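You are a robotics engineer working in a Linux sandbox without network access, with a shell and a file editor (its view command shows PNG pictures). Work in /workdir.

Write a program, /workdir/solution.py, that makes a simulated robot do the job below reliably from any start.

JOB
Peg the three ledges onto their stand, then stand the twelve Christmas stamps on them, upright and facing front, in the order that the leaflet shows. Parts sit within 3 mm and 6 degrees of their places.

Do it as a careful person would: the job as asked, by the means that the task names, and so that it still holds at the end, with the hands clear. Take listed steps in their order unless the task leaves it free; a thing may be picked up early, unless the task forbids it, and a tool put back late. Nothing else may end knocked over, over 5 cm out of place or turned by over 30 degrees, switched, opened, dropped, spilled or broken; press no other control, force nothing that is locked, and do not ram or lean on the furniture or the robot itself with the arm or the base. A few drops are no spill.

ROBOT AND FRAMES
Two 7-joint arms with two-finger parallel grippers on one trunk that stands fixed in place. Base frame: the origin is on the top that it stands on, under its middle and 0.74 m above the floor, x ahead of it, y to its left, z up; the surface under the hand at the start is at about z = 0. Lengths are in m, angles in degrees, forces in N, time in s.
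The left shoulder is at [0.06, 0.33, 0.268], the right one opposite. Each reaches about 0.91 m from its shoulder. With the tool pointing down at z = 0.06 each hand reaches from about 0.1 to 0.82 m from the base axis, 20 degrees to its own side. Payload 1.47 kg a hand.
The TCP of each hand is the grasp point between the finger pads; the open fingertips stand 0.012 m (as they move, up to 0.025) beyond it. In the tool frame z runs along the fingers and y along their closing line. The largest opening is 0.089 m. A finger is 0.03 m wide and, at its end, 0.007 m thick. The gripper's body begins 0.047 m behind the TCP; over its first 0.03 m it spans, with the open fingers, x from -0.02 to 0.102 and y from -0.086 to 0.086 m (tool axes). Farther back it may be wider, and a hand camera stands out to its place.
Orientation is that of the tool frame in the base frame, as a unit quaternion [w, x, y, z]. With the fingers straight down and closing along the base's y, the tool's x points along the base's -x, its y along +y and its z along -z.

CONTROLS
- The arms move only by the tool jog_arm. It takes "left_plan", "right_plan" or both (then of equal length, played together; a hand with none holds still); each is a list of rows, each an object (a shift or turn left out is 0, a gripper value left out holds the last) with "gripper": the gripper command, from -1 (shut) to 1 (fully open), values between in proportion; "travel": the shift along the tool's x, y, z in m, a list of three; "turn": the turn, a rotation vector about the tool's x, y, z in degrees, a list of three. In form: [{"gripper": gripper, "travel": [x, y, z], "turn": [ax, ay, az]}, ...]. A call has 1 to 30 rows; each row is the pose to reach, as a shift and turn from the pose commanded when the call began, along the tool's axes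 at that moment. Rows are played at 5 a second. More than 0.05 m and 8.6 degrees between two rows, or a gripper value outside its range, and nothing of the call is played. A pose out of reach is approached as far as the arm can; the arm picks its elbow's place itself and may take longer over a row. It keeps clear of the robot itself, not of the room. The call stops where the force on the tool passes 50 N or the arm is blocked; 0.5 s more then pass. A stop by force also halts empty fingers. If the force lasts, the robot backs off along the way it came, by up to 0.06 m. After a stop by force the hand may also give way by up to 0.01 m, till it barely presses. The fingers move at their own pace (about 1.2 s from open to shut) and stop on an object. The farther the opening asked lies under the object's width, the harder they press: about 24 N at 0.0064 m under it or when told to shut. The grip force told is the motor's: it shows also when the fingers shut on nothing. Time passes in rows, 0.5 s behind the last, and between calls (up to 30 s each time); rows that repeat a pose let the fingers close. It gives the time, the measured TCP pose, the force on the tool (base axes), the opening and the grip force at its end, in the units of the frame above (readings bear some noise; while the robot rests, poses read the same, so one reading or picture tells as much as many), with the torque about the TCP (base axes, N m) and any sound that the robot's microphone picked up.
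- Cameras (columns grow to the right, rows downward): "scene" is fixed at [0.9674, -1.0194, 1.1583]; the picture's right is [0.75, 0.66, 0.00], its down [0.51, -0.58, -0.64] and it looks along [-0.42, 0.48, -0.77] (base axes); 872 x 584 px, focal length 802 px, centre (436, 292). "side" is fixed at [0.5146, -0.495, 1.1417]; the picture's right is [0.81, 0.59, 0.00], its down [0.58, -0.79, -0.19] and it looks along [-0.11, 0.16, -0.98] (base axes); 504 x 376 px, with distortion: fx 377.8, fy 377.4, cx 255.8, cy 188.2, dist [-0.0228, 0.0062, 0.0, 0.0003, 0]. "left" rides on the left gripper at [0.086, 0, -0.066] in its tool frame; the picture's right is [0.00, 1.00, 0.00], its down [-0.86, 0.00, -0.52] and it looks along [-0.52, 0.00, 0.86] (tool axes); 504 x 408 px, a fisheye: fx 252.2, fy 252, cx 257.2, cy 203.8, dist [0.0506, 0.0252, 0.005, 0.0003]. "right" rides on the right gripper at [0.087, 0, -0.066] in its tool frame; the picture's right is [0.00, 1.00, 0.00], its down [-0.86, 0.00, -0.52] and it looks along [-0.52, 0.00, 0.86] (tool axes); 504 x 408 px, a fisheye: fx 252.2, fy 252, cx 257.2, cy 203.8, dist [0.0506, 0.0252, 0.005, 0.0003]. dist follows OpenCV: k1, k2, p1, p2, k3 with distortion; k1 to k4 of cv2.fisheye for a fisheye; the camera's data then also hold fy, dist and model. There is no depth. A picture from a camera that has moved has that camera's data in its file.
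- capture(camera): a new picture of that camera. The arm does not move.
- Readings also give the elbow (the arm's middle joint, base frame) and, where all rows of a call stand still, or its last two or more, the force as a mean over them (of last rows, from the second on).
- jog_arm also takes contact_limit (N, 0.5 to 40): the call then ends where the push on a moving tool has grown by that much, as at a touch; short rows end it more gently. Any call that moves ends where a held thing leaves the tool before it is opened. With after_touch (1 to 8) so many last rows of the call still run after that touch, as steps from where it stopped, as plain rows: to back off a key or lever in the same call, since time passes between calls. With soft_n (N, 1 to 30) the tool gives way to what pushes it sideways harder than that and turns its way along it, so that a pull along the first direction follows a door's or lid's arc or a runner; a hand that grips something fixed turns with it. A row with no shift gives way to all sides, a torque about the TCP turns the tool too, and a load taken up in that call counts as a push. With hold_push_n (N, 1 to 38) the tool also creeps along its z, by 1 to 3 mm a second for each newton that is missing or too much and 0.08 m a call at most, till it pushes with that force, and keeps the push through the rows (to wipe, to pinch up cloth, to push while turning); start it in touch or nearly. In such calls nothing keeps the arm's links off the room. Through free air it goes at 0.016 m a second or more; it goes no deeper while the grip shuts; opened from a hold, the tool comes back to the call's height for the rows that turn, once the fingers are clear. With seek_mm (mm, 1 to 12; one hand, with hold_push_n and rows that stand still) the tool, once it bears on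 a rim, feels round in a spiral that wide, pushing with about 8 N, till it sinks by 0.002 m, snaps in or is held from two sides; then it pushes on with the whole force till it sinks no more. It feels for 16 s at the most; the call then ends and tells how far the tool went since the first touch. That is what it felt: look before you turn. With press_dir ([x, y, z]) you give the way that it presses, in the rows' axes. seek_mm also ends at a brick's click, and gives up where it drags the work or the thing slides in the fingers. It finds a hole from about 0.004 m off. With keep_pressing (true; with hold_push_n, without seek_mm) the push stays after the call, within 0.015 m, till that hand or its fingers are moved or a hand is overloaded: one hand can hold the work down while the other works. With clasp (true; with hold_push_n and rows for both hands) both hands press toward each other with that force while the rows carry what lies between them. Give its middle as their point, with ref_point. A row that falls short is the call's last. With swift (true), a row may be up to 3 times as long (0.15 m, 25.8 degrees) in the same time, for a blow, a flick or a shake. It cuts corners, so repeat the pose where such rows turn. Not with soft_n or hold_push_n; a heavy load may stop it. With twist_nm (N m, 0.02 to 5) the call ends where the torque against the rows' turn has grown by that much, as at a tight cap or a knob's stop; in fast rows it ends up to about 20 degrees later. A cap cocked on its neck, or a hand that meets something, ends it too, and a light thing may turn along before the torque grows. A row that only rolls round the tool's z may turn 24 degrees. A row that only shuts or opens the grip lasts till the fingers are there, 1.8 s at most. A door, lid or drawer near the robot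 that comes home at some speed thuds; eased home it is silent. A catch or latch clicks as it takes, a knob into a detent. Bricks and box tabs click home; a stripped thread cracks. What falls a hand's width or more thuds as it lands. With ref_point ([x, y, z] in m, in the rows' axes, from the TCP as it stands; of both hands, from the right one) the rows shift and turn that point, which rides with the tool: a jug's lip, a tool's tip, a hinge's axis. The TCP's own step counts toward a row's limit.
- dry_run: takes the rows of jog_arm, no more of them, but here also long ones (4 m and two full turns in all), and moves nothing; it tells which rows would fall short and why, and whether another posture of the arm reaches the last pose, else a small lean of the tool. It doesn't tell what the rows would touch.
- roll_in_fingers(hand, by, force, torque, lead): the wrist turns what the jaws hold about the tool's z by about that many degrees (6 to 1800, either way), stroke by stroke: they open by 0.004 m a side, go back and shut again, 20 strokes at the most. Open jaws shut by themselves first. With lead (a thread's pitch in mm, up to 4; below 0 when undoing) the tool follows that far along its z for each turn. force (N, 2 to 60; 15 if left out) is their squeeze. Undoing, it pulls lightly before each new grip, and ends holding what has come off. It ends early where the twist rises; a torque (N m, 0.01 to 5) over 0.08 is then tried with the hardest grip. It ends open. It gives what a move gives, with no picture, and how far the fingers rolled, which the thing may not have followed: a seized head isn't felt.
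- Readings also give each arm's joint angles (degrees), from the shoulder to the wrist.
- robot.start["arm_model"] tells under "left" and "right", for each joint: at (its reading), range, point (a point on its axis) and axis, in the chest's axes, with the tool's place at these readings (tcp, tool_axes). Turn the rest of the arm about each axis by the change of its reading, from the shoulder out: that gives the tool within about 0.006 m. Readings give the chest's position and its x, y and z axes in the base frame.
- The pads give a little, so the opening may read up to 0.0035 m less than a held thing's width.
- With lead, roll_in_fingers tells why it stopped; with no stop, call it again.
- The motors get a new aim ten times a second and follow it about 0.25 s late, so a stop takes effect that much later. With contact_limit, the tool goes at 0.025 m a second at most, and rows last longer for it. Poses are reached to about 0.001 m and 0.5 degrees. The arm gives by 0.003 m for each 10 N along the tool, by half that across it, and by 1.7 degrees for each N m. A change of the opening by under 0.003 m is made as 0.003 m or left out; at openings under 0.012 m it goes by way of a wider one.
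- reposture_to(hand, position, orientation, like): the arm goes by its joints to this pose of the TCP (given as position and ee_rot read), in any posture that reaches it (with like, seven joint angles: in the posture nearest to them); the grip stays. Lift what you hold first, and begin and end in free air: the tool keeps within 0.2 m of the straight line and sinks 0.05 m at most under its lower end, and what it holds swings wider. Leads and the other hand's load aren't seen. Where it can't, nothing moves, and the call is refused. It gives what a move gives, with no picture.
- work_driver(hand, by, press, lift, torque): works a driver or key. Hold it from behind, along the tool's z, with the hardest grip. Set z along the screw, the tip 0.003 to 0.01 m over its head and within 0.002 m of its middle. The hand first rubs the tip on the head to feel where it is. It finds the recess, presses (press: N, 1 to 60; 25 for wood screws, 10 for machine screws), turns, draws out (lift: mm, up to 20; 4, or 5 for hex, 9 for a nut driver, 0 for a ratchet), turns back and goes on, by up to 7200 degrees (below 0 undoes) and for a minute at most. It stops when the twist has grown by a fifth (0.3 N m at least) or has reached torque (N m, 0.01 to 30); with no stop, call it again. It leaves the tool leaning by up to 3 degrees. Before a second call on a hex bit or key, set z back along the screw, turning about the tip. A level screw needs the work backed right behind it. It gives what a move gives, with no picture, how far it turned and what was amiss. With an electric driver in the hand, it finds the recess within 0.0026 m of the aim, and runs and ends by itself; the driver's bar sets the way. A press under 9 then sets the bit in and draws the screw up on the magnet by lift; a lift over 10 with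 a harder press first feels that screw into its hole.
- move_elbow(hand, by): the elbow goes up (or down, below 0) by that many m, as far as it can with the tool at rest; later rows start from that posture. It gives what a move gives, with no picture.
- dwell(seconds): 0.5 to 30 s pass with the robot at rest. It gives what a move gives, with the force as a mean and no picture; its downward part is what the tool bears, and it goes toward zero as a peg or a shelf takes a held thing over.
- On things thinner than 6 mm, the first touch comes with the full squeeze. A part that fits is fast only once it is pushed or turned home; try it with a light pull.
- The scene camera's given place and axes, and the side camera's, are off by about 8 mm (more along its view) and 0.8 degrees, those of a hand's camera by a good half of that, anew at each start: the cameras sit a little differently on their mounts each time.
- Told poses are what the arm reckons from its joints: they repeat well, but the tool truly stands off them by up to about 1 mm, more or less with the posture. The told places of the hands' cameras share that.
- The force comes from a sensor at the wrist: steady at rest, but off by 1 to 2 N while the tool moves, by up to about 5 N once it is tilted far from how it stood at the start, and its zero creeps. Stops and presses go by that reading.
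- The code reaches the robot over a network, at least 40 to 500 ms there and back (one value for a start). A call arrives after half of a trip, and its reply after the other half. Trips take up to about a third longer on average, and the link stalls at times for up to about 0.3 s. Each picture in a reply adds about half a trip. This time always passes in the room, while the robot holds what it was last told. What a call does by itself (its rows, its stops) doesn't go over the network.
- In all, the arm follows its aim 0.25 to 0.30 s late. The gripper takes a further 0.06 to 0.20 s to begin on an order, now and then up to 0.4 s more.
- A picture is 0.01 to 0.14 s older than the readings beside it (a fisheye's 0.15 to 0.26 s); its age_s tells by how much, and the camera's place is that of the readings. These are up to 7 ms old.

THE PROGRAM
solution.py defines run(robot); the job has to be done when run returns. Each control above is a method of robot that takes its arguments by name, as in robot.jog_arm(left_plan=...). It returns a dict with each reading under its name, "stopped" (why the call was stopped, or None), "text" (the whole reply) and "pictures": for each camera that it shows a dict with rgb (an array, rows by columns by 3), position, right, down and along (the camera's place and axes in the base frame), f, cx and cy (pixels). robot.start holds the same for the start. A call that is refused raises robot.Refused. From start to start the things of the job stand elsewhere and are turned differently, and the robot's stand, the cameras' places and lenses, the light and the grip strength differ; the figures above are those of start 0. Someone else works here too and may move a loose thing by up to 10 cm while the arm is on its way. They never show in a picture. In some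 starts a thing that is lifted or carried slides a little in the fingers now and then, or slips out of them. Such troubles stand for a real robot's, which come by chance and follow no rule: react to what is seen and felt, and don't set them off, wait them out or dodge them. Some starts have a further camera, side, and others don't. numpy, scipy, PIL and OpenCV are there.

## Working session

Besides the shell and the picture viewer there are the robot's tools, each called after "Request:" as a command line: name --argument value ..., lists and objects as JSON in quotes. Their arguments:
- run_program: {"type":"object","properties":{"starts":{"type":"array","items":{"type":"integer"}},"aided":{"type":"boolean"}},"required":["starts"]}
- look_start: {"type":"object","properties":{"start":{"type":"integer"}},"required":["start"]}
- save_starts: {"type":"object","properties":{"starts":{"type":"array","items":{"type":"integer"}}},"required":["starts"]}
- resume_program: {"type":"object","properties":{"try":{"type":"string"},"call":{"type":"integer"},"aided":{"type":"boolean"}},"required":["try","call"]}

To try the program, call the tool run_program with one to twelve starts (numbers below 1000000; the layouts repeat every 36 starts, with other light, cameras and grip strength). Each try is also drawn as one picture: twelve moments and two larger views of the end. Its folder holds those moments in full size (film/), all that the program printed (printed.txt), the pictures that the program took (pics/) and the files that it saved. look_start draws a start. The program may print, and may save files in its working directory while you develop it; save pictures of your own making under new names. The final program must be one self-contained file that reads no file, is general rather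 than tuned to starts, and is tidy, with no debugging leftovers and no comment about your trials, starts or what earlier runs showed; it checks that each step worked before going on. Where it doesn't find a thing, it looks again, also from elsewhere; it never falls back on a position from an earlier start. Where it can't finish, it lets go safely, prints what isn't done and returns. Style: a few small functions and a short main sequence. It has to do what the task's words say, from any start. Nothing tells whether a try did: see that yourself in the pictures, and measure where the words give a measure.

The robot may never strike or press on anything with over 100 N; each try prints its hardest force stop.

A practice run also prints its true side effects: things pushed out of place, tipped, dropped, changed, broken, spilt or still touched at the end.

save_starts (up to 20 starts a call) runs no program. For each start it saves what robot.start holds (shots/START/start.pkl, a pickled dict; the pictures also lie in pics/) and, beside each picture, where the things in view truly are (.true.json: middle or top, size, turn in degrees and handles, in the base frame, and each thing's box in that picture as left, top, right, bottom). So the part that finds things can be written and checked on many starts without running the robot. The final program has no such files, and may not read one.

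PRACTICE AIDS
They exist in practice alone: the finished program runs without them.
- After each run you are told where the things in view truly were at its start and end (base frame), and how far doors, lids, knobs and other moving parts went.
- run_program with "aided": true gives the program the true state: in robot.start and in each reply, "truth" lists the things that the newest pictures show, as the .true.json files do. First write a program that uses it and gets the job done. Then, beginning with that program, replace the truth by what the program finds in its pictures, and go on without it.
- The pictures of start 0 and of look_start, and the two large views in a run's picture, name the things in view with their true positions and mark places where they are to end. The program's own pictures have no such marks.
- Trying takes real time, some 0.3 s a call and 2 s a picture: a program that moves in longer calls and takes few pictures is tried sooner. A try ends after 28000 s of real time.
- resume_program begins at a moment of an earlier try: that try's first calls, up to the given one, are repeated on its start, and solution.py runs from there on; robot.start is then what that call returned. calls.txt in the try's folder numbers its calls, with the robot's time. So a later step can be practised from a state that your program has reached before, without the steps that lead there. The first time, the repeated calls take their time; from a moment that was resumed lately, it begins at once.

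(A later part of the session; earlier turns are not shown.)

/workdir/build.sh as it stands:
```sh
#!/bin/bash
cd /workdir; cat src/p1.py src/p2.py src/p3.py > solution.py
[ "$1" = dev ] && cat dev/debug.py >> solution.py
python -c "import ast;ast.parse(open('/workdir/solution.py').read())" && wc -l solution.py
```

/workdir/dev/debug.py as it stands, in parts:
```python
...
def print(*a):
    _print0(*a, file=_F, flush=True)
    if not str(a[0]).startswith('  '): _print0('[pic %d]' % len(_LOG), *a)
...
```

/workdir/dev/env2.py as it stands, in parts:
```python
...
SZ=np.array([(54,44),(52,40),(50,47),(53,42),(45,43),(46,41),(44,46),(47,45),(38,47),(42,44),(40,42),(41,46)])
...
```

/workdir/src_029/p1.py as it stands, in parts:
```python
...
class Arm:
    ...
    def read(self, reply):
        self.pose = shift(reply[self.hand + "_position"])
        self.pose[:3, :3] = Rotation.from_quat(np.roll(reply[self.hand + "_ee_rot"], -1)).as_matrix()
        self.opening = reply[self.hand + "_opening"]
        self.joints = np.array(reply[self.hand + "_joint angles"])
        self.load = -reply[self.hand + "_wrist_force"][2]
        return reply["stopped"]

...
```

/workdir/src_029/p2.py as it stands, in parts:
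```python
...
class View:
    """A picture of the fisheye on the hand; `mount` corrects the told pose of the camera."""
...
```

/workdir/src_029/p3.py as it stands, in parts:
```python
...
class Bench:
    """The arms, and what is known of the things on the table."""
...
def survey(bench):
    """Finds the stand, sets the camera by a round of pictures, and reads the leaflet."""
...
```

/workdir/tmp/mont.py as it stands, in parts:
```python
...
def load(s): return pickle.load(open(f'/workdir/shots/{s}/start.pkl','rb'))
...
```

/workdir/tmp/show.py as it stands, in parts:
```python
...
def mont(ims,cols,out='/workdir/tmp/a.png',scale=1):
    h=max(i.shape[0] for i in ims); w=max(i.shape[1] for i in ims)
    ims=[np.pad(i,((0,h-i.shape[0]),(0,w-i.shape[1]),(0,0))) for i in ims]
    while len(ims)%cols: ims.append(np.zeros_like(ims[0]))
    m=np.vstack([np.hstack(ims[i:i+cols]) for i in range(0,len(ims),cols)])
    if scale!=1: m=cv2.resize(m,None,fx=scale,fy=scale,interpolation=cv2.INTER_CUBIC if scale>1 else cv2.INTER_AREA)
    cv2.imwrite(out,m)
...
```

View /workdir/runs/029_start58/film.png

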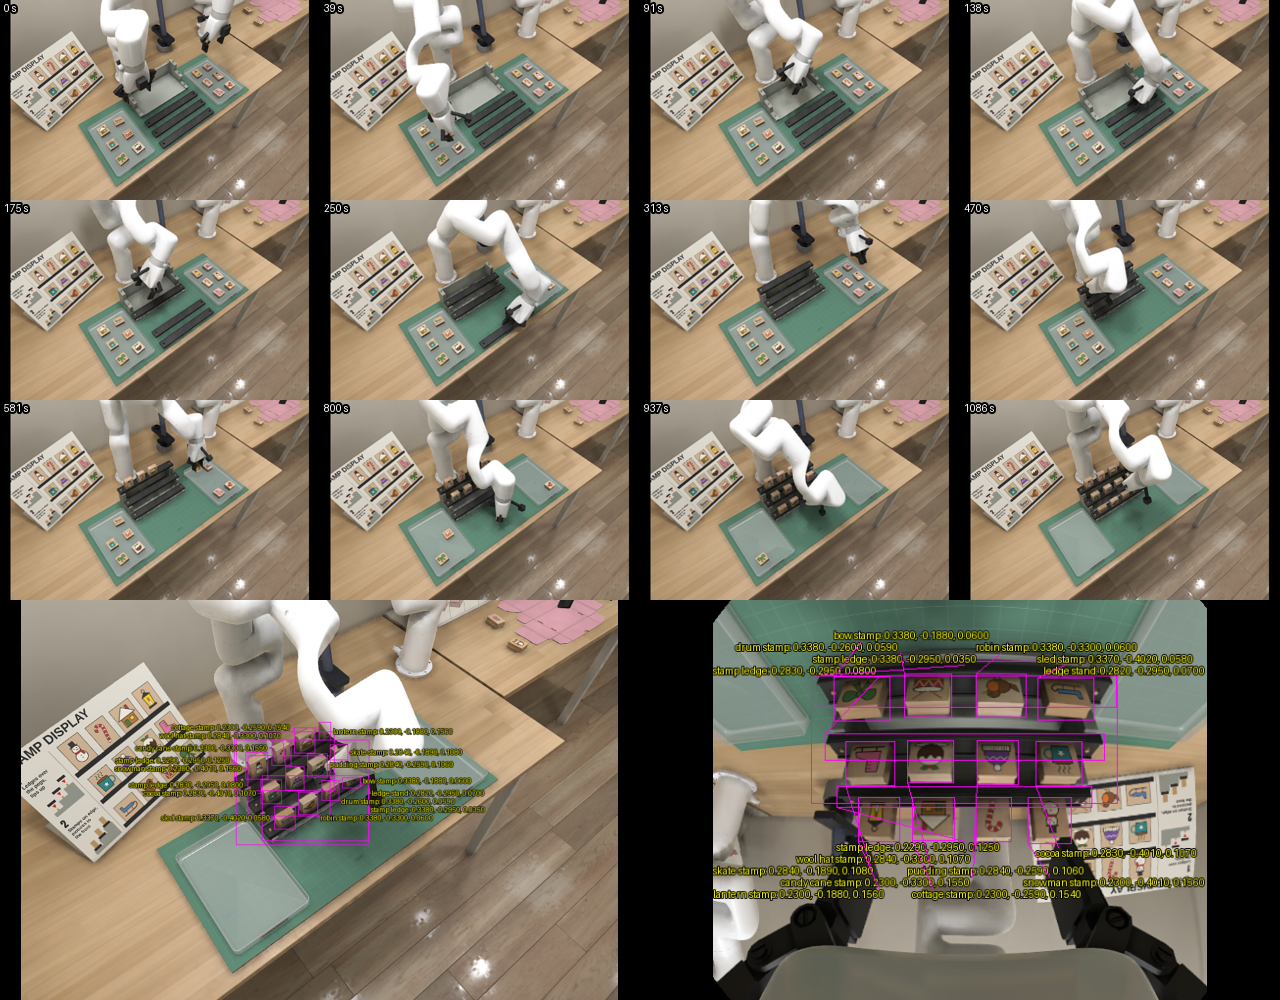

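Request:
run_program --starts '[60,61,62,63,64,65,66,67,68,69,70,71]'

```text
start 60: the program ran to its end; ended at 803 s after 448 calls; force stops 0; side effects: none; picture: runs/030_start60/film.png
truly, at the start (base frame, m): ledge stand middle [0.277, -0.315, 0.07], turned 90.0 degrees; stamp ledge middle [0.538, -0.319, 0.015], turned 90.0 degrees; stamp ledge middle [0.472, -0.315, 0.015], turned 90.0 degrees; stamp ledge middle [0.406, -0.311, 0.015], turned 90.0 degrees; sled stamp middle [0.313, -0.577, 0.023], turned 84.0 degrees; robin stamp middle [0.487, 0.033, 0.023], turned 91.0 degrees; drum stamp middle [0.4, -0.577, 0.023], turned 91.0 degrees; bow stamp middle [0.487, -0.663, 0.023], turned 96.0 degrees; cocoa stamp middle [0.4, -0.663, 0.023], turned 91.0 degrees; wool hat stamp middle [0.313, 0.033, 0.023], turned 92.0 degrees; pudding stamp middle [0.487, -0.577, 0.023], turned 96.0 degrees; skate stamp middle [0.487, -0.053, 0.023], turned 95.0 degrees; snowman stamp middle [0.4, 0.033, 0.023], turned 84.0 degrees; candy cane stamp middle [0.4, -0.053, 0.023], turned 96.0 degrees; cottage stamp middle [0.313, -0.663, 0.023], turned 91.0 degrees; lantern stamp middle [0.313, -0.053, 0.023], turned 90.0 degrees
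truly, at the end (base frame, m): ledge stand middle [0.277, -0.315, 0.07], turned 90.0 degrees; stamp ledge middle [0.224, -0.315, 0.125], turned 90.0 degrees; stamp ledge middle [0.278, -0.315, 0.08], turned 90.0 degrees; stamp ledge middle [0.331, -0.314, 0.035], turned 90.0 degrees; sled stamp middle [0.334, -0.421, 0.058], turned 90.0 degrees; robin stamp middle [0.333, -0.35, 0.06], turned 90.0 degrees; drum stamp middle [0.333, -0.28, 0.059], turned 90.0 degrees; bow stamp middle [0.333, -0.208, 0.06], turned 90.0 degrees; cocoa stamp middle [0.28, -0.421, 0.107], turned 90.0 degrees; wool hat stamp middle [0.278, -0.351, 0.107], turned 90.0 degrees; pudding stamp middle [0.278, -0.279, 0.106], turned 90.0 degrees; skate stamp middle [0.279, -0.209, 0.108], turned 90.0 degrees; snowman stamp middle [0.225, -0.421, 0.156], turned 90.0 degrees; candy cane stamp middle [0.225, -0.35, 0.155], turned 90.0 degrees; cottage stamp middle [0.225, -0.279, 0.154], turned 90.0 degrees; lantern stamp middle [0.225, -0.208, 0.156], turned 90.0 degrees
stand_stamp stamp 3 of row 2: it has moved

start 61: the program ran to its end; ended at 998 s after 567 calls; force stops 0; side effects: none; picture: runs/030_start61/film.png
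truly, at the start (base frame, m): ledge stand middle [0.332, -0.26, 0.07], turned 90.0 degrees; stamp ledge middle [0.593, -0.262, 0.015], turned 90.0 degrees; stamp ledge middle [0.527, -0.258, 0.015], turned 90.0 degrees; stamp ledge middle [0.461, -0.255, 0.015], turned 90.0 degrees; sled stamp middle [0.37, -0.522, 0.023], turned 85.0 degrees; robin stamp middle [0.54, 0.09, 0.023], turned 91.0 degrees; drum stamp middle [0.457, -0.521, 0.023], turned 91.0 degrees; bow stamp middle [0.545, -0.606, 0.023], turned 96.0 degrees; cocoa stamp middle [0.458, -0.607, 0.023], turned 91.0 degrees; wool hat stamp middle [0.366, 0.088, 0.023], turned 93.0 degrees; pudding stamp middle [0.544, -0.52, 0.023], turned 96.0 degrees; skate stamp middle [0.541, 0.004, 0.023], turned 95.0 degrees; snowman stamp middle [0.453, 0.089, 0.023], turned 84.0 degrees; candy cane stamp middle [0.454, 0.003, 0.023], turned 96.0 degrees; cottage stamp middle [0.371, -0.608, 0.023], turned 92.0 degrees; lantern stamp middle [0.367, 0.002, 0.023], turned 91.0 degrees
truly, at the end (base frame, m): ledge stand middle [0.332, -0.26, 0.07], turned 90.0 degrees; stamp ledge middle [0.279, -0.26, 0.125], turned 90.0 degrees; stamp ledge middle [0.333, -0.26, 0.08], turned 90.0 degrees; stamp ledge middle [0.387, -0.259, 0.035], turned 90.0 degrees; sled stamp middle [0.388, -0.365, 0.058], turned 90.0 degrees; robin stamp middle [0.388, -0.293, 0.06], turned 90.0 degrees; drum stamp middle [0.388, -0.222, 0.059], turned 90.0 degrees; bow stamp middle [0.562, -0.605, 0.023], turned 96.0 degrees; cocoa stamp middle [0.335, -0.365, 0.107], turned 90.0 degrees; wool hat stamp middle [0.334, -0.294, 0.107], turned 90.0 degrees; pudding stamp middle [0.334, -0.223, 0.106], turned 90.0 degrees; skate stamp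 middle [0.334, -0.152, 0.108], turned 90.0 degrees; snowman stamp middle [0.28, -0.366, 0.156], turned 90.0 degrees; candy cane stamp middle [0.281, -0.295, 0.155], turned 90.0 degrees; cottage stamp middle [0.28, -0.225, 0.154], turned 90.0 degrees; lantern stamp middle [0.279, -0.152, 0.156], turned 90.0 degrees
stand_stamp stamp 2 of row 1: it has slid in the fingers
stand_stamp stamp 4 of row 3: it has slid in the fingers
stand_stamp stamp 4 of row 3: the fingers did not get the right hold
stand_stamp stamp 4 of row 3: the fingers did not get the right hold
stand_stamp stamp 4 of row 3: the fingers did not get the right hold
Not done: stamp 4 of row 3

start 62: the program ran to its end; ended at 702 s after 392 calls; force stops 0; side effects: none; picture: runs/030_start62/film.png
truly, at the start (base frame, m): ledge stand middle [0.327, -0.265, 0.07], turned 90.0 degrees; stamp ledge middle [0.588, -0.269, 0.015], turned 90.0 degrees; stamp ledge middle [0.522, -0.265, 0.015], turned 90.0 degrees; stamp ledge middle [0.456, -0.261, 0.015], turned 90.0 degrees; sled stamp middle [0.363, -0.527, 0.023], turned 84.0 degrees; robin stamp middle [0.537, 0.083, 0.023], turned 91.0 degrees; drum stamp middle [0.45, -0.527, 0.023], turned 91.0 degrees; bow stamp middle [0.537, -0.613, 0.023], turned 96.0 degrees; cocoa stamp middle [0.45, -0.613, 0.023], turned 91.0 degrees; wool hat stamp middle [0.363, 0.083, 0.023], turned 92.0 degrees; pudding stamp middle [0.537, -0.527, 0.023], turned 96.0 degrees; skate stamp middle [0.537, -0.003, 0.023], turned 95.0 degrees; snowman stamp middle [0.45, 0.083, 0.023], turned 84.0 degrees; candy cane stamp middle [0.45, -0.003, 0.023], turned 96.0 degrees; cottage stamp middle [0.363, -0.613, 0.023], turned 91.0 degrees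; lantern stamp middle [0.363, -0.003, 0.023], turned 90.0 degrees
truly, at the end (base frame, m): ledge stand middle [0.327, -0.265, 0.07], turned 90.0 degrees; stamp ledge middle [0.274, -0.266, 0.125], turned 90.0 degrees; stamp ledge middle [0.328, -0.266, 0.08], turned 90.0 degrees; stamp ledge middle [0.382, -0.265, 0.035], turned 90.0 degrees; sled stamp middle [0.383, -0.371, 0.058], turned 90.0 degrees; robin stamp middle [0.383, -0.3, 0.06], turned 90.0 degrees; drum stamp middle [0.384, -0.229, 0.059], turned 90.0 degrees; bow stamp middle [0.383, -0.158, 0.06], turned 90.0 degrees; cocoa stamp middle [0.329, -0.372, 0.107], turned 90.0 degrees; wool hat stamp middle [0.329, -0.3, 0.107], turned 90.0 degrees; pudding stamp middle [0.329, -0.229, 0.106], turned 90.0 degrees; skate stamp middle [0.33, -0.158, 0.108], turned 90.0 degrees; snowman stamp middle [0.275, -0.371, 0.156], turned 90.0 degrees; candy cane stamp middle [0.276, -0.3, 0.155], turned 90.0 degrees; cottage stamp middle [0.275, -0.229, 0.154], turned 90.0 degrees; lantern stamp middle [0.275, -0.157, 0.156], turned 90.0 degrees

start 63: the program ran to its end; ended at 1145 s after 541 calls; force stops 0; side effects: none; picture: runs/030_start63/film.png
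truly, at the start (base frame, m): ledge stand middle [0.329, -0.248, 0.07], turned 86.0 degrees; stamp ledge middle [0.588, -0.269, 0.015], turned 90.0 degrees; stamp ledge middle [0.522, -0.265, 0.015], turned 90.0 degrees; stamp ledge middle [0.456, -0.261, 0.015], turned 90.0 degrees; sled stamp middle [0.363, -0.527, 0.023], turned 84.0 degrees; robin stamp middle [0.537, 0.083, 0.023], turned 91.0 degrees; drum stamp middle [0.45, -0.527, 0.023], turned 91.0 degrees; bow stamp middle [0.537, -0.613, 0.023], turned 96.0 degrees; cocoa stamp middle [0.45, -0.613, 0.023], turned 91.0 degrees; wool hat stamp middle [0.363, 0.083, 0.023], turned 92.0 degrees; pudding stamp middle [0.537, -0.527, 0.023], turned 96.0 degrees; skate stamp middle [0.537, -0.003, 0.023], turned 95.0 degrees; snowman stamp middle [0.45, 0.083, 0.023], turned 84.0 degrees; candy cane stamp middle [0.45, -0.003, 0.023], turned 96.0 degrees; cottage stamp middle [0.363, -0.613, 0.023], turned 91.0 degrees; lantern stamp middle [0.363, -0.003, 0.023], turned 90.0 degrees
truly, at the end (base frame, m): ledge stand middle [0.329, -0.248, 0.07], turned 86.0 degrees; stamp ledge middle [0.276, -0.243, 0.125], turned 86.0 degrees; stamp ledge middle [0.33, -0.248, 0.08], turned 86.0 degrees; stamp ledge middle [0.384, -0.252, 0.035], turned 86.0 degrees; sled stamp middle [0.377, -0.358, 0.058], turned 86.0 degrees; robin stamp middle [0.382, -0.288, 0.06], turned 86.0 degrees; drum stamp middle [0.387, -0.216, 0.059], turned 86.0 degrees; bow stamp middle [0.393, -0.145, 0.06], turned 86.0 degrees; cocoa stamp middle [0.322, -0.354, 0.107], turned 86.0 degrees; wool hat stamp middle [0.327, -0.283, 0.107], turned 85.0 degrees; pudding stamp middle [0.333, -0.212, 0.106], turned 86.0 degrees; skate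 stamp middle [0.338, -0.142, 0.108], turned 86.0 degrees; snowman stamp middle [0.268, -0.35, 0.156], turned 85.0 degrees; candy cane stamp middle [0.273, -0.279, 0.155], turned 85.0 degrees; cottage stamp middle [0.28, -0.208, 0.154], turned 85.0 degrees; lantern stamp middle [0.363, -0.003, 0.023], turned 90.0 degrees
stand_stamp stamp 4 of row 1: the hand has no clear way
stand_stamp stamp 4 of row 1: the hand has no clear way
stand_stamp stamp 2 of row 2: stopped in row 4 (right hand): the held thing left the tool; the commanded pose is now the measured one
stand_stamp stamp 4 of row 2: stopped in row 4 (right hand): the held thing left the tool; the commanded pose is now the measured one
stand_stamp stamp 4 of row 1: the hand has no clear way
stand_stamp stamp 4 of row 1: the hand has no clear way
Not done: stamp 4 of row 1

start 64: the program ran to its end; ended at 751 s after 410 calls; force stops 0; side effects: none; picture: runs/030_start64/film.png
truly, at the start (base frame, m): ledge stand middle [0.277, -0.265, 0.07], turned 90.0 degrees; stamp ledge middle [0.538, -0.269, 0.015], turned 90.0 degrees; stamp ledge middle [0.472, -0.265, 0.015], turned 90.0 degrees; stamp ledge middle [0.406, -0.261, 0.015], turned 90.0 degrees; sled stamp middle [0.313, -0.527, 0.023], turned 84.0 degrees; robin stamp middle [0.487, 0.083, 0.023], turned 91.0 degrees; drum stamp middle [0.4, -0.527, 0.023], turned 91.0 degrees; bow stamp middle [0.487, -0.613, 0.023], turned 96.0 degrees; cocoa stamp middle [0.4, -0.613, 0.023], turned 91.0 degrees; wool hat stamp middle [0.313, 0.083, 0.023], turned 92.0 degrees; pudding stamp middle [0.487, -0.527, 0.023], turned 96.0 degrees; skate stamp middle [0.487, -0.003, 0.023], turned 95.0 degrees; snowman stamp middle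 [0.4, 0.083, 0.023], turned 84.0 degrees; candy cane stamp middle [0.4, -0.003, 0.023], turned 96.0 degrees; cottage stamp middle [0.313, -0.613, 0.023], turned 91.0 degrees; lantern stamp middle [0.313, -0.003, 0.023], turned 90.0 degrees
truly, at the end (base frame, m): ledge stand middle [0.277, -0.265, 0.07], turned 90.0 degrees; stamp ledge middle [0.224, -0.265, 0.125], turned 90.0 degrees; stamp ledge middle [0.278, -0.265, 0.08], turned 90.0 degrees; stamp ledge middle [0.331, -0.265, 0.035], turned 90.0 degrees; sled stamp middle [0.333, -0.371, 0.058], turned 90.0 degrees; robin stamp middle [0.332, -0.3, 0.06], turned 90.0 degrees; drum stamp middle [0.332, -0.23, 0.059], turned 90.0 degrees; bow stamp middle [0.332, -0.158, 0.06], turned 90.0 degrees; cocoa stamp middle [0.278, -0.371, 0.107], turned 90.0 degrees; wool hat stamp middle [0.278, -0.3, 0.107], turned 90.0 degrees; pudding stamp middle [0.278, -0.229, 0.106], turned 90.0 degrees; skate stamp middle [0.278, -0.158, 0.108], turned 90.0 degrees; snowman stamp middle [0.225, -0.371, 0.156], turned 90.0 degrees; candy cane stamp middle [0.224, -0.301, 0.155], turned 90.0 degrees; cottage stamp middle [0.225, -0.229, 0.154], turned 90.0 degrees; lantern stamp middle [0.224, -0.159, 0.156], turned 90.0 degrees

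start 65: the program ran to its end; ended at 797 s after 393 calls; force stops 0; side effects: none; picture: runs/030_start65/film.png
truly, at the start (base frame, m): ledge stand middle [0.327, -0.265, 0.07], turned 90.0 degrees; stamp ledge middle [0.588, -0.269, 0.015], turned 90.0 degrees; stamp ledge middle [0.522, -0.265, 0.015], turned 90.0 degrees; stamp ledge middle [0.456, -0.261, 0.015], turned 90.0 degrees; sled stamp middle [0.363, -0.527, 0.023], turned 84.0 degrees; robin stamp middle [0.537, 0.083, 0.023], turned 91.0 degrees; drum stamp middle [0.45, -0.527, 0.023], turned 91.0 degrees; bow stamp middle [0.537, -0.613, 0.023], turned 96.0 degrees; cocoa stamp middle [0.45, -0.613, 0.023], turned 91.0 degrees; wool hat stamp middle [0.363, 0.083, 0.023], turned 92.0 degrees; pudding stamp middle [0.537, -0.527, 0.023], turned 96.0 degrees; skate stamp middle [0.537, -0.003, 0.023], turned 95.0 degrees; snowman stamp middle [0.45, 0.083, 0.023], turned 84.0 degrees; candy cane stamp middle [0.45, -0.003, 0.023], turned 96.0 degrees; cottage stamp middle [0.363, -0.613, 0.023], turned 91.0 degrees; lantern stamp middle [0.363, -0.003, 0.023], turned 90.0 degrees
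truly, at the end (base frame, m): ledge stand middle [0.327, -0.265, 0.07], turned 90.0 degrees; stamp ledge middle [0.274, -0.265, 0.125], turned 90.0 degrees; stamp ledge middle [0.328, -0.266, 0.08], turned 90.0 degrees; stamp ledge middle [0.382, -0.265, 0.035], turned 90.0 degrees; sled stamp middle [0.384, -0.371, 0.058], turned 90.0 degrees; robin stamp middle [0.384, -0.3, 0.06], turned 90.0 degrees; drum stamp middle [0.384, -0.229, 0.059], turned 90.0 degrees; bow stamp middle [0.384, -0.158, 0.06], turned 90.0 degrees; cocoa stamp middle [0.33, -0.371, 0.107], turned 90.0 degrees; wool hat stamp middle [0.33, -0.3, 0.107], turned 90.0 degrees; pudding stamp middle [0.33, -0.229, 0.106], turned 90.0 degrees; skate stamp middle [0.33, -0.158, 0.108], turned 90.0 degrees; snowman stamp middle [0.276, -0.371, 0.156], turned 90.0 degrees; candy cane stamp middle [0.277, -0.3, 0.155], turned 90.0 degrees; cottage stamp middle [0.277, -0.229, 0.154], turned 90.0 degrees; lantern stamp middle [0.277, -0.159, 0.156], turned 90.0 degrees

start 66: the program ran to its end; ended at 1024 s after 555 calls; force stops 0; side effects: none; picture: runs/030_start66/film.png
truly, at the start (base frame, m): ledge stand middle [0.327, -0.265, 0.07], turned 90.0 degrees; stamp ledge middle [0.588, -0.269, 0.015], turned 90.0 degrees; stamp ledge middle [0.522, -0.265, 0.015], turned 90.0 degrees; stamp ledge middle [0.456, -0.261, 0.015], turned 90.0 degrees; sled stamp middle [0.363, -0.527, 0.023], turned 84.0 degrees; robin stamp middle [0.537, 0.083, 0.023], turned 91.0 degrees; drum stamp middle [0.45, -0.527, 0.023], turned 91.0 degrees; bow stamp middle [0.537, -0.613, 0.023], turned 96.0 degrees; cocoa stamp middle [0.45, -0.613, 0.023], turned 91.0 degrees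; wool hat stamp middle [0.363, 0.083, 0.023], turned 92.0 degrees; pudding stamp middle [0.537, -0.527, 0.023], turned 96.0 degrees; skate stamp middle [0.537, -0.003, 0.023], turned 95.0 degrees; snowman stamp middle [0.45, 0.083, 0.023], turned 84.0 degrees; candy cane stamp middle [0.45, -0.003, 0.023], turned 96.0 degrees; cottage stamp middle [0.363, -0.613, 0.023], turned 91.0 degrees; lantern stamp middle [0.363, -0.003, 0.023], turned 90.0 degrees
truly, at the end (base frame, m): ledge stand middle [0.327, -0.265, 0.07], turned 90.0 degrees; stamp ledge middle [0.275, -0.266, 0.125], turned 90.0 degrees; stamp ledge middle [0.328, -0.266, 0.08], turned 90.0 degrees; stamp ledge middle [0.382, -0.266, 0.035], turned 90.0 degrees; sled stamp middle [0.383, -0.372, 0.058], turned 90.0 degrees; robin stamp middle [0.384, -0.301, 0.06], turned 90.0 degrees; drum stamp middle [0.384, -0.23, 0.059], turned 90.0 degrees; bow stamp middle [0.383, -0.16, 0.06], turned 90.0 degrees; cocoa stamp middle [0.33, -0.372, 0.107], turned 90.0 degrees; wool hat stamp middle [0.329, -0.301, 0.107], turned 91.0 degrees; pudding stamp middle [0.329, -0.23, 0.106], turned 90.0 degrees; skate stamp middle [0.329, -0.16, 0.108], turned 91.0 degrees; snowman stamp middle [0.275, -0.372, 0.156], turned 90.0 degrees; candy cane stamp middle [0.275, -0.301, 0.155], turned 90.0 degrees; cottage stamp middle [0.275, -0.231, 0.154], turned 90.0 degrees; lantern stamp middle [0.275, -0.16, 0.156], turned 91.0 degrees
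peg_ledge 2: the ledge has moved
peg_ledge 0: it does not go down into its place

start 67: the program ran to its end; ended at 821 s after 429 calls; force stops 0; side effects: none; picture: runs/030_start67/film.png
truly, at the start (base frame, m): ledge stand middle [0.327, -0.265, 0.07], turned 90.0 degrees; stamp ledge middle [0.588, -0.269, 0.015], turned 90.0 degrees; stamp ledge middle [0.522, -0.265, 0.015], turned 90.0 degrees; stamp ledge middle [0.456, -0.261, 0.015], turned 90.0 degrees; sled stamp middle [0.363, -0.527, 0.023], turned 84.0 degrees; robin stamp middle [0.537, 0.083, 0.023], turned 91.0 degrees; drum stamp middle [0.45, -0.527, 0.023], turned 91.0 degrees; bow stamp middle [0.537, -0.613, 0.023], turned 96.0 degrees; cocoa stamp middle [0.45, -0.613, 0.023], turned 91.0 degrees; wool hat stamp middle [0.363, 0.083, 0.023], turned 92.0 degrees; pudding stamp middle [0.537, -0.527, 0.023], turned 96.0 degrees; skate stamp middle [0.537, -0.003, 0.023], turned 95.0 degrees; snowman stamp middle [0.45, 0.083, 0.023], turned 84.0 degrees; candy cane stamp middle [0.45, -0.003, 0.023], turned 96.0 degrees; cottage stamp middle [0.363, -0.613, 0.023], turned 91.0 degrees; lantern stamp middle [0.363, -0.003, 0.023], turned 90.0 degrees
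truly, at the end (base frame, m): ledge stand middle [0.327, -0.265, 0.07], turned 90.0 degrees; stamp ledge middle [0.274, -0.265, 0.125], turned 90.0 degrees; stamp ledge middle [0.328, -0.266, 0.08], turned 90.0 degrees; stamp ledge middle [0.382, -0.265, 0.035], turned 90.0 degrees; sled stamp middle [0.383, -0.371, 0.058], turned 90.0 degrees; robin stamp middle [0.383, -0.3, 0.06], turned 90.0 degrees; drum stamp middle [0.383, -0.229, 0.059], turned 90.0 degrees; bow stamp middle [0.384, -0.158, 0.06], turned 90.0 degrees; cocoa stamp middle [0.329, -0.371, 0.107], turned 90.0 degrees; wool hat stamp middle [0.329, -0.3, 0.107], turned 90.0 degrees; pudding stamp middle [0.329, -0.229, 0.106], turned 90.0 degrees; skate stamp middle [0.33, -0.158, 0.108], turned 91.0 degrees; snowman stamp middle [0.275, -0.371, 0.156], turned 90.0 degrees; candy cane stamp middle [0.276, -0.3, 0.155], turned 90.0 degrees; cottage stamp middle [0.275, -0.229, 0.154], turned 90.0 degrees; lantern stamp middle [0.275, -0.158, 0.156], turned 90.0 degrees
stand_stamp stamp 1 of row 2: it has moved

start 68: the program ran to its end; ended at 972 s after 477 calls; force stops 0; side effects: none; picture: runs/030_start68/film.png
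truly, at the start (base frame, m): ledge stand middle [0.333, -0.229, 0.07], turned 90.0 degrees; stamp ledge middle [0.594, -0.233, 0.015], turned 90.0 degrees; stamp ledge middle [0.528, -0.229, 0.015], turned 90.0 degrees; stamp ledge middle [0.462, -0.225, 0.015], turned 90.0 degrees; sled stamp middle [0.369, -0.491, 0.023], turned 84.0 degrees; robin stamp middle [0.543, 0.119, 0.023], turned 91.0 degrees; drum stamp middle [0.456, -0.491, 0.023], turned 91.0 degrees; bow stamp middle [0.543, -0.577, 0.023], turned 96.0 degrees; cocoa stamp middle [0.456, -0.577, 0.023], turned 91.0 degrees; wool hat stamp middle [0.369, 0.119, 0.023], turned 92.0 degrees; pudding stamp middle [0.543, -0.491, 0.023], turned 96.0 degrees; skate stamp middle [0.543, 0.033, 0.023], turned 95.0 degrees; snowman stamp middle [0.456, 0.119, 0.023], turned 84.0 degrees; candy cane stamp middle [0.456, 0.033, 0.023], turned 96.0 degrees; cottage stamp middle [0.369, -0.577, 0.023], turned 91.0 degrees; lantern stamp middle [0.369, 0.033, 0.023], turned 90.0 degrees
truly, at the end (base frame, m): ledge stand middle [0.333, -0.229, 0.07], turned 90.0 degrees; stamp ledge middle [0.28, -0.229, 0.125], turned 90.0 degrees; stamp ledge middle [0.334, -0.229, 0.08], turned 90.0 degrees; stamp ledge middle [0.388, -0.229, 0.035], turned 90.0 degrees; sled stamp middle [0.389, -0.336, 0.058], turned 90.0 degrees; robin stamp middle [0.389, -0.264, 0.06], turned 90.0 degrees; drum stamp middle [0.388, -0.193, 0.059], turned 90.0 degrees; bow stamp middle [0.388, -0.122, 0.06], turned 90.0 degrees; cocoa stamp middle [0.335, -0.335, 0.107], turned 90.0 degrees; wool hat stamp middle [0.334, -0.264, 0.107], turned 90.0 degrees; pudding stamp middle [0.335, -0.193, 0.106], turned 90.0 degrees; skate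 stamp middle [0.334, -0.122, 0.108], turned 90.0 degrees; snowman stamp middle [0.281, -0.335, 0.156], turned 90.0 degrees; candy cane stamp middle [0.28, -0.264, 0.155], turned 90.0 degrees; cottage stamp middle [0.281, -0.193, 0.154], turned 90.0 degrees; lantern stamp middle [0.281, -0.122, 0.156], turned 90.0 degrees
stand_stamp stamp 2 of row 1: stopped in row 4 (right hand): the held thing left the tool; the commanded pose is now the measured one
stand_stamp stamp 3 of row 3: stopped in row 9 (right hand): the held thing left the tool; the commanded pose is now the measured one

start 69: the program ran to its end; ended at 723 s after 428 calls; force stops 0; side effects: none; picture: runs/030_start69/film.png
truly, at the start (base frame, m): ledge stand middle [0.33, -0.281, 0.07], turned 90.0 degrees; stamp ledge middle [0.591, -0.286, 0.015], turned 90.0 degrees; stamp ledge middle [0.525, -0.282, 0.015], turned 90.0 degrees; stamp ledge middle [0.459, -0.278, 0.015], turned 90.0 degrees; sled stamp middle [0.365, -0.543, 0.023], turned 84.0 degrees; robin stamp middle [0.542, 0.066, 0.023], turned 90.0 degrees; drum stamp middle [0.452, -0.544, 0.023], turned 91.0 degrees; bow stamp middle [0.538, -0.63, 0.023], turned 96.0 degrees; cocoa stamp middle [0.451, -0.63, 0.023], turned 91.0 degrees; wool hat stamp middle [0.368, 0.067, 0.023], turned 92.0 degrees; pudding stamp middle [0.539, -0.544, 0.023], turned 96.0 degrees; skate stamp middle [0.542, -0.02, 0.023], turned 94.0 degrees; snowman stamp middle [0.455, 0.066, 0.023], turned 83.0 degrees; candy cane stamp middle [0.455, -0.02, 0.023], turned 95.0 degrees; cottage stamp middle [0.364, -0.629, 0.023], turned 91.0 degrees; lantern stamp middle [0.368, -0.019, 0.023], turned 90.0 degrees
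truly, at the end (base frame, m): ledge stand middle [0.33, -0.281, 0.07], turned 90.0 degrees; stamp ledge middle [0.278, -0.28, 0.125], turned 90.0 degrees; stamp ledge middle [0.332, -0.281, 0.08], turned 90.0 degrees; stamp ledge middle [0.386, -0.281, 0.035], turned 90.0 degrees; sled stamp middle [0.387, -0.387, 0.058], turned 90.0 degrees; robin stamp middle [0.386, -0.316, 0.06], turned 90.0 degrees; drum stamp middle [0.388, -0.245, 0.059], turned 90.0 degrees; bow stamp middle [0.387, -0.175, 0.06], turned 90.0 degrees; cocoa stamp middle [0.333, -0.387, 0.107], turned 90.0 degrees; wool hat stamp middle [0.333, -0.316, 0.107], turned 90.0 degrees; pudding stamp middle [0.333, -0.245, 0.106], turned 90.0 degrees; skate stamp middle [0.334, -0.174, 0.108], turned 90.0 degrees; snowman stamp middle [0.28, -0.386, 0.156], turned 90.0 degrees; candy cane stamp middle [0.279, -0.316, 0.155], turned 90.0 degrees; cottage stamp middle [0.279, -0.245, 0.154], turned 90.0 degrees; lantern stamp middle [0.28, -0.174, 0.156], turned 90.0 degrees
stand_stamp stamp 4 of row 2: stopped in row 4 (right hand): the held thing left the tool; the commanded pose is now the measured one

start 70: the program ran to its end; ended at 721 s after 428 calls; force stops 0; side effects: none; picture: runs/030_start70/film.png
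truly, at the start (base frame, m): ledge stand middle [0.236, -0.218, 0.07], turned 90.0 degrees; stamp ledge middle [0.497, -0.221, 0.015], turned 90.0 degrees; stamp ledge middle [0.431, -0.217, 0.015], turned 90.0 degrees; stamp ledge middle [0.365, -0.213, 0.015], turned 90.0 degrees; sled stamp middle [0.272, -0.48, 0.023], turned 85.0 degrees; robin stamp middle [0.446, 0.131, 0.023], turned 91.0 degrees; drum stamp middle [0.359, -0.479, 0.023], turned 91.0 degrees; bow stamp middle [0.446, -0.565, 0.023], turned 96.0 degrees; cocoa stamp middle [0.359, -0.565, 0.023], turned 91.0 degrees; wool hat stamp middle [0.272, 0.13, 0.023], turned 92.0 degrees; pudding stamp middle [0.446, -0.479, 0.023], turned 96.0 degrees; skate stamp middle [0.446, 0.045, 0.023], turned 95.0 degrees; snowman stamp middle [0.359, 0.131, 0.023], turned 84.0 degrees; candy cane stamp middle [0.359, 0.045, 0.023], turned 96.0 degrees; cottage stamp middle [0.272, -0.566, 0.023], turned 92.0 degrees; lantern stamp middle [0.272, 0.044, 0.023], turned 90.0 degrees
truly, at the end (base frame, m): ledge stand middle [0.236, -0.218, 0.07], turned 90.0 degrees; stamp ledge middle [0.184, -0.218, 0.125], turned 90.0 degrees; stamp ledge middle [0.238, -0.217, 0.08], turned 90.0 degrees; stamp ledge middle [0.291, -0.218, 0.035], turned 90.0 degrees; sled stamp middle [0.292, -0.324, 0.058], turned 90.0 degrees; robin stamp middle [0.291, -0.253, 0.06], turned 90.0 degrees; drum stamp middle [0.292, -0.181, 0.059], turned 90.0 degrees; bow stamp middle [0.291, -0.11, 0.06], turned 90.0 degrees; cocoa stamp middle [0.237, -0.324, 0.107], turned 90.0 degrees; wool hat stamp middle [0.238, -0.252, 0.107], turned 90.0 degrees; pudding stamp middle [0.237, -0.182, 0.106], turned 90.0 degrees; skate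 stamp middle [0.237, -0.111, 0.108], turned 90.0 degrees; snowman stamp middle [0.183, -0.324, 0.156], turned 90.0 degrees; candy cane stamp middle [0.183, -0.253, 0.155], turned 90.0 degrees; cottage stamp middle [0.184, -0.182, 0.154], turned 90.0 degrees; lantern stamp middle [0.184, -0.11, 0.156], turned 90.0 degrees

start 71: the program ran to its end; ended at 770 s after 410 calls; force stops 0; side effects: none; picture: runs/030_start71/film.png
truly, at the start (base frame, m): ledge stand middle [0.282, -0.228, 0.07], turned 90.0 degrees; stamp ledge middle [0.543, -0.231, 0.015], turned 90.0 degrees; stamp ledge middle [0.477, -0.227, 0.015], turned 90.0 degrees; stamp ledge middle [0.41, -0.223, 0.015], turned 90.0 degrees; sled stamp middle [0.319, -0.49, 0.023], turned 85.0 degrees; robin stamp middle [0.49, 0.121, 0.023], turned 91.0 degrees; drum stamp middle [0.406, -0.489, 0.023], turned 91.0 degrees; bow stamp middle [0.493, -0.575, 0.023], turned 96.0 degrees; cocoa stamp middle [0.406, -0.575, 0.023], turned 91.0 degrees; wool hat stamp middle [0.316, 0.12, 0.023], turned 92.0 degrees; pudding stamp middle [0.493, -0.489, 0.023], turned 96.0 degrees; skate stamp middle [0.49, 0.035, 0.023], turned 95.0 degrees; snowman stamp middle [0.403, 0.121, 0.023], turned 84.0 degrees; candy cane stamp middle [0.403, 0.035, 0.023], turned 96.0 degrees; cottage stamp middle [0.319, -0.576, 0.023], turned 92.0 degrees; lantern stamp middle [0.316, 0.034, 0.023], turned 90.0 degrees
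truly, at the end (base frame, m): ledge stand middle [0.282, -0.228, 0.07], turned 90.0 degrees; stamp ledge middle [0.229, -0.229, 0.125], turned 90.0 degrees; stamp ledge middle [0.283, -0.228, 0.08], turned 90.0 degrees; stamp ledge middle [0.337, -0.228, 0.035], turned 90.0 degrees; sled stamp middle [0.339, -0.334, 0.058], turned 90.0 degrees; robin stamp middle [0.338, -0.263, 0.06], turned 90.0 degrees; drum stamp middle [0.338, -0.192, 0.059], turned 90.0 degrees; bow stamp middle [0.337, -0.121, 0.06], turned 90.0 degrees; cocoa stamp middle [0.285, -0.335, 0.107], turned 90.0 degrees; wool hat stamp middle [0.284, -0.263, 0.107], turned 90.0 degrees; pudding stamp middle [0.284, -0.192, 0.106], turned 90.0 degrees; skate stamp middle [0.284, -0.122, 0.108], turned 90.0 degrees; snowman stamp middle [0.231, -0.335, 0.156], turned 90.0 degrees; candy cane stamp middle [0.23, -0.264, 0.155], turned 90.0 degrees; cottage stamp middle [0.23, -0.192, 0.154], turned 90.0 degrees; lantern stamp middle [0.229, -0.122, 0.156], turned 90.0 degrees
```

```bash
cd /workdir && ./build.sh dev
```

```text
1148 solution.py
```

Request:
run_program --starts '[61,66]' --aided true

```text
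start 61: the program ran to its end; ended at 757 s after 436 calls; force stops 0; side effects: none; picture: runs/031_start61/film.png
truly, at the start (base frame, m): ledge stand middle [0.332, -0.26, 0.07], turned 90.0 degrees; stamp ledge middle [0.593, -0.262, 0.015], turned 90.0 degrees; stamp ledge middle [0.527, -0.258, 0.015], turned 90.0 degrees; stamp ledge middle [0.461, -0.255, 0.015], turned 90.0 degrees; sled stamp middle [0.37, -0.522, 0.023], turned 85.0 degrees; robin stamp middle [0.54, 0.09, 0.023], turned 91.0 degrees; drum stamp middle [0.457, -0.521, 0.023], turned 91.0 degrees; bow stamp middle [0.545, -0.606, 0.023], turned 96.0 degrees; cocoa stamp middle [0.458, -0.607, 0.023], turned 91.0 degrees; wool hat stamp middle [0.366, 0.088, 0.023], turned 93.0 degrees; pudding stamp middle [0.544, -0.52, 0.023], turned 96.0 degrees; skate stamp middle [0.541, 0.004, 0.023], turned 95.0 degrees; snowman stamp middle [0.453, 0.089, 0.023], turned 84.0 degrees; candy cane stamp middle [0.454, 0.003, 0.023], turned 96.0 degrees; cottage stamp middle [0.371, -0.608, 0.023], turned 92.0 degrees; lantern stamp middle [0.367, 0.002, 0.023], turned 91.0 degrees
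truly, at the end (base frame, m): ledge stand middle [0.332, -0.26, 0.07], turned 90.0 degrees; stamp ledge middle [0.279, -0.26, 0.125], turned 90.0 degrees; stamp ledge middle [0.333, -0.259, 0.08], turned 90.0 degrees; stamp ledge middle [0.387, -0.259, 0.035], turned 90.0 degrees; sled stamp middle [0.388, -0.366, 0.058], turned 90.0 degrees; robin stamp middle [0.387, -0.295, 0.06], turned 90.0 degrees; drum stamp middle [0.388, -0.224, 0.059], turned 90.0 degrees; bow stamp middle [0.388, -0.153, 0.06], turned 90.0 degrees; cocoa stamp middle [0.335, -0.366, 0.107], turned 90.0 degrees; wool hat stamp middle [0.334, -0.295, 0.107], turned 90.0 degrees; pudding stamp middle [0.333, -0.223, 0.106], turned 90.0 degrees; skate stamp middle [0.334, -0.153, 0.108], turned 90.0 degrees; snowman stamp middle [0.279, -0.366, 0.156], turned 90.0 degrees; candy cane stamp middle [0.28, -0.295, 0.155], turned 90.0 degrees; cottage stamp middle [0.28, -0.224, 0.154], turned 90.0 degrees; lantern stamp middle [0.279, -0.153, 0.156], turned 90.0 degrees
[pic 47] stand_stamp stamp 4 of row 1: stopped in row 4 (right hand): the held thing left the tool; the commanded pose is now the measured one
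[pic 103] END cpu 112.423318055

start 66: the program ran to its end; ended at 752 s after 426 calls; force stops 0; side effects: none; picture: runs/031_start66/film.png
truly, at the start (base frame, m): ledge stand middle [0.327, -0.265, 0.07], turned 90.0 degrees; stamp ledge middle [0.588, -0.269, 0.015], turned 90.0 degrees; stamp ledge middle [0.522, -0.265, 0.015], turned 90.0 degrees; stamp ledge middle [0.456, -0.261, 0.015], turned 90.0 degrees; sled stamp middle [0.363, -0.527, 0.023], turned 84.0 degrees; robin stamp middle [0.537, 0.083, 0.023], turned 91.0 degrees; drum stamp middle [0.45, -0.527, 0.023], turned 91.0 degrees; bow stamp middle [0.537, -0.613, 0.023], turned 96.0 degrees; cocoa stamp middle [0.45, -0.613, 0.023], turned 91.0 degrees; wool hat stamp middle [0.363, 0.083, 0.023], turned 92.0 degrees; pudding stamp middle [0.537, -0.527, 0.023], turned 96.0 degrees; skate stamp middle [0.537, -0.003, 0.023], turned 95.0 degrees; snowman stamp middle [0.45, 0.083, 0.023], turned 84.0 degrees; candy cane stamp middle [0.45, -0.003, 0.023], turned 96.0 degrees; cottage stamp middle [0.363, -0.613, 0.023], turned 91.0 degrees; lantern stamp middle [0.363, -0.003, 0.023], turned 90.0 degrees
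truly, at the end (base frame, m): ledge stand middle [0.327, -0.265, 0.07], turned 90.0 degrees; stamp ledge middle [0.274, -0.265, 0.125], turned 90.0 degrees; stamp ledge middle [0.328, -0.266, 0.08], turned 90.0 degrees; stamp ledge middle [0.382, -0.266, 0.035], turned 90.0 degrees; sled stamp middle [0.384, -0.373, 0.058], turned 90.0 degrees; robin stamp middle [0.384, -0.301, 0.06], turned 90.0 degrees; drum stamp middle [0.384, -0.23, 0.059], turned 90.0 degrees; bow stamp middle [0.383, -0.158, 0.06], turned 90.0 degrees; cocoa stamp middle [0.329, -0.371, 0.107], turned 90.0 degrees; wool hat stamp middle [0.33, -0.301, 0.107], turned 90.0 degrees; pudding stamp middle [0.329, -0.23, 0.106], turned 90.0 degrees; skate stamp middle [0.33, -0.159, 0.108], turned 90.0 degrees; snowman stamp middle [0.275, -0.371, 0.156], turned 90.0 degrees; candy cane stamp middle [0.275, -0.301, 0.155], turned 90.0 degrees; cottage stamp middle [0.276, -0.23, 0.154], turned 90.0 degrees; lantern stamp middle [0.276, -0.159, 0.156], turned 90.0 degrees
[pic 26] peg_ledge 0: the ledge has moved
[pic 95] END cpu 62.262963852999995
```

```bash
cd /workdir && cat dev/data.py; ls runs/030_start61/pics | tail -4; ls runs/030_start61/pics | wc -l; tail -45 runs/030_start61/calls.txt | tr '\n' ';'; grep "take/grip" runs/031_start61/dbg.txt | sed 's/.*o=//' | cut -c1-6 | tr '\n' ' '
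```

```text
import json,glob,cv2,numpy as np
def load_run(d):
    """tag -> log entry with the picture dict under 'pic'"""
    log=json.load(open(d+'/log.json')); files=[f for f in sorted(glob.glob(d+'/pics/*.json')) if '/000_' not in f and 'true' not in f]
    assert len(files)==len(log),(len(files),len(log)); out={}
    for e,f in zip(log,files):
        pic=json.load(open(f)); pic['rgb']=cv2.imread(f[:-4]+'png')[:,:,::-1].copy(); e['pic']=pic; e['file']=f[:-4]+'png'
        for k in ('pose','aim'): e[k]=np.array(e[k])
        t=e['tag']
        while t in out: t+='+'
        out[t]=e
    return out
def mont(ims,cols,out='/workdir/tmp/a.png',scale=1,names=None):
    ims=[np.ascontiguousarray(np.clip(i,0,255).astype(np.uint8)[:,:,::-1] if i.ndim==3 else np.dstack([np.clip(i,0,255).astype(np.uint8)]*3)) for i in ims]
    if scale!=1: ims=[cv2.resize(m,None,fx=scale,fy=scale,interpolation=cv2.INTER_CUBIC if scale>1 else cv2.INTER_AREA) for m in ims]
    for i,n in zip(ims,names or []): cv2.putText(i,str(n),(3,13),0,.45,(0,0,255),1)
    h=max(i.shape[0] for i in ims); w=max(i.shape[1] for i in ims)
    ims=[np.pad(i,((0,h-i.shape[0]+2),(0,w-i.shape[1]+2),(0,0))) for i in ims]
    while len(ims)%cols: ims.append(np.zeros_like(ims[0]))
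    cv2.imwrite(out,np.vstack([np.hstack(ims[i:i+cols]) for i in range(0,len(ims),cols)]))
if __name__=='__main__':
    import sys
    D=load_run(sys.argv[1]); n=sys.argv[4:]
    if not n: print(list(D))
    else: mont([D[k]['pic']['rgb'] for k in n],int(sys.argv[2]),scale=float(sys.argv[3]),names=n)
608_right.json
608_right.png
617_right.json
617_right.png
274
523 914.9 s jog_arm;524 917.5 s jog_arm;525 923.7 s jog_arm;526 925.3 s jog_arm;527 926.9 s jog_arm;528 929.0 s jog_arm;529 932.4 s reposture_to;530 934.4 s jog_arm;531 934.5 s capture;532 936.5 s reposture_to;533 937.6 s jog_arm;534 937.7 s capture;535 938.8 s reposture_to;536 940.0 s jog_arm;537 940.1 s capture;538 941.9 s reposture_to;539 943.9 s jog_arm;540 943.9 s capture;541 947.3 s reposture_to;542 948.4 s jog_arm;543 948.5 s capture;544 952.0 s reposture_to;545 953.2 s jog_arm;546 953.3 s capture;547 955.0 s reposture_to;548 956.2 s jog_arm;549 956.3 s capture;550 965.6 s reposture_to;551 966.8 s jog_arm;552 966.9 s capture;553 969.0 s reposture_to;554 970.1 s jog_arm;555 970.2 s capture;556 976.1 s reposture_to;557 977.9 s jog_arm;558 978.0 s capture;559 978.8 s jog_arm;560 981.5 s jog_arm;561 987.7 s jog_arm;562 989.3 s jog_arm;563 991.1 s jog_arm;564 993.2 s jog_arm;565 996.6 s reposture_to;566 998.4 s jog_arm;567 998.4 s capture;0.0360 0.0360 0.0360 0.0440 0.0400 0.0473 0.0420 0.0420 0.0428 0.0408 0.0460 0.0447 0.0467 0.0440 0.0420 0.0460 
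```

```bash
cd /workdir && cat > dev/clean.py <<'E'
exec(open('/workdir/dev/env2.py').read())
def pics(d):
    out=[]
    for f in sorted(glob.glob('/workdir/runs/%s/pics/*_right.json'%d)):
        if '/000_' in f: continue
        p=json.load(open(f)); p['rgb']=cv2.imread(f[:-4]+'png')[:,:,::-1].copy(); out.append(p)
    return out
class Fake:
    """replays the pictures of a try through survey()"""
    class Refused(Exception): pass
    def __init__(s,d): s.start=pickle.load(open('/workdir/shots/%d/start.pkl'%(int(d.split('start')[1])%36),'rb')); s.P=pics(d); s.k=0
def surveyed(d):
    r=Fake(d); b=Bench(r)
    def look(place=None):
        r.k+=1; return View(r.P[r.k-1],b.mount)
    b.look=look; survey(b); return b,r
E
cat > /tmp/t.py <<'E'
exec(open('/workdir/dev/clean.py').read())
b,r=surveyed('030_start61'); print((np.array([s.size for s in b.stamps])*1000-SZ).T, len(r.P))
n=len(r.P); ks=[n-2-10*i for i in range(3)]
idx=[n-36,n-35,n-34,n-33,n-32,n-4,n-3,n-2]
mont([r.P[k]['rgb'] for k in idx],4,scale=0.8,names=idx)
E
python /tmp/t.py
```

```text
[[-0.92  0.31 -0.38  0.08  0.38  0.15  0.23  0.31  0.46  0.31  0.77  0.54]
 [-0.54 -0.77 -0.85 -0.46 -1.08 -0.62 -0.23 -0.77 -0.08 -0.54 -0.08 -0.23]] 133
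```

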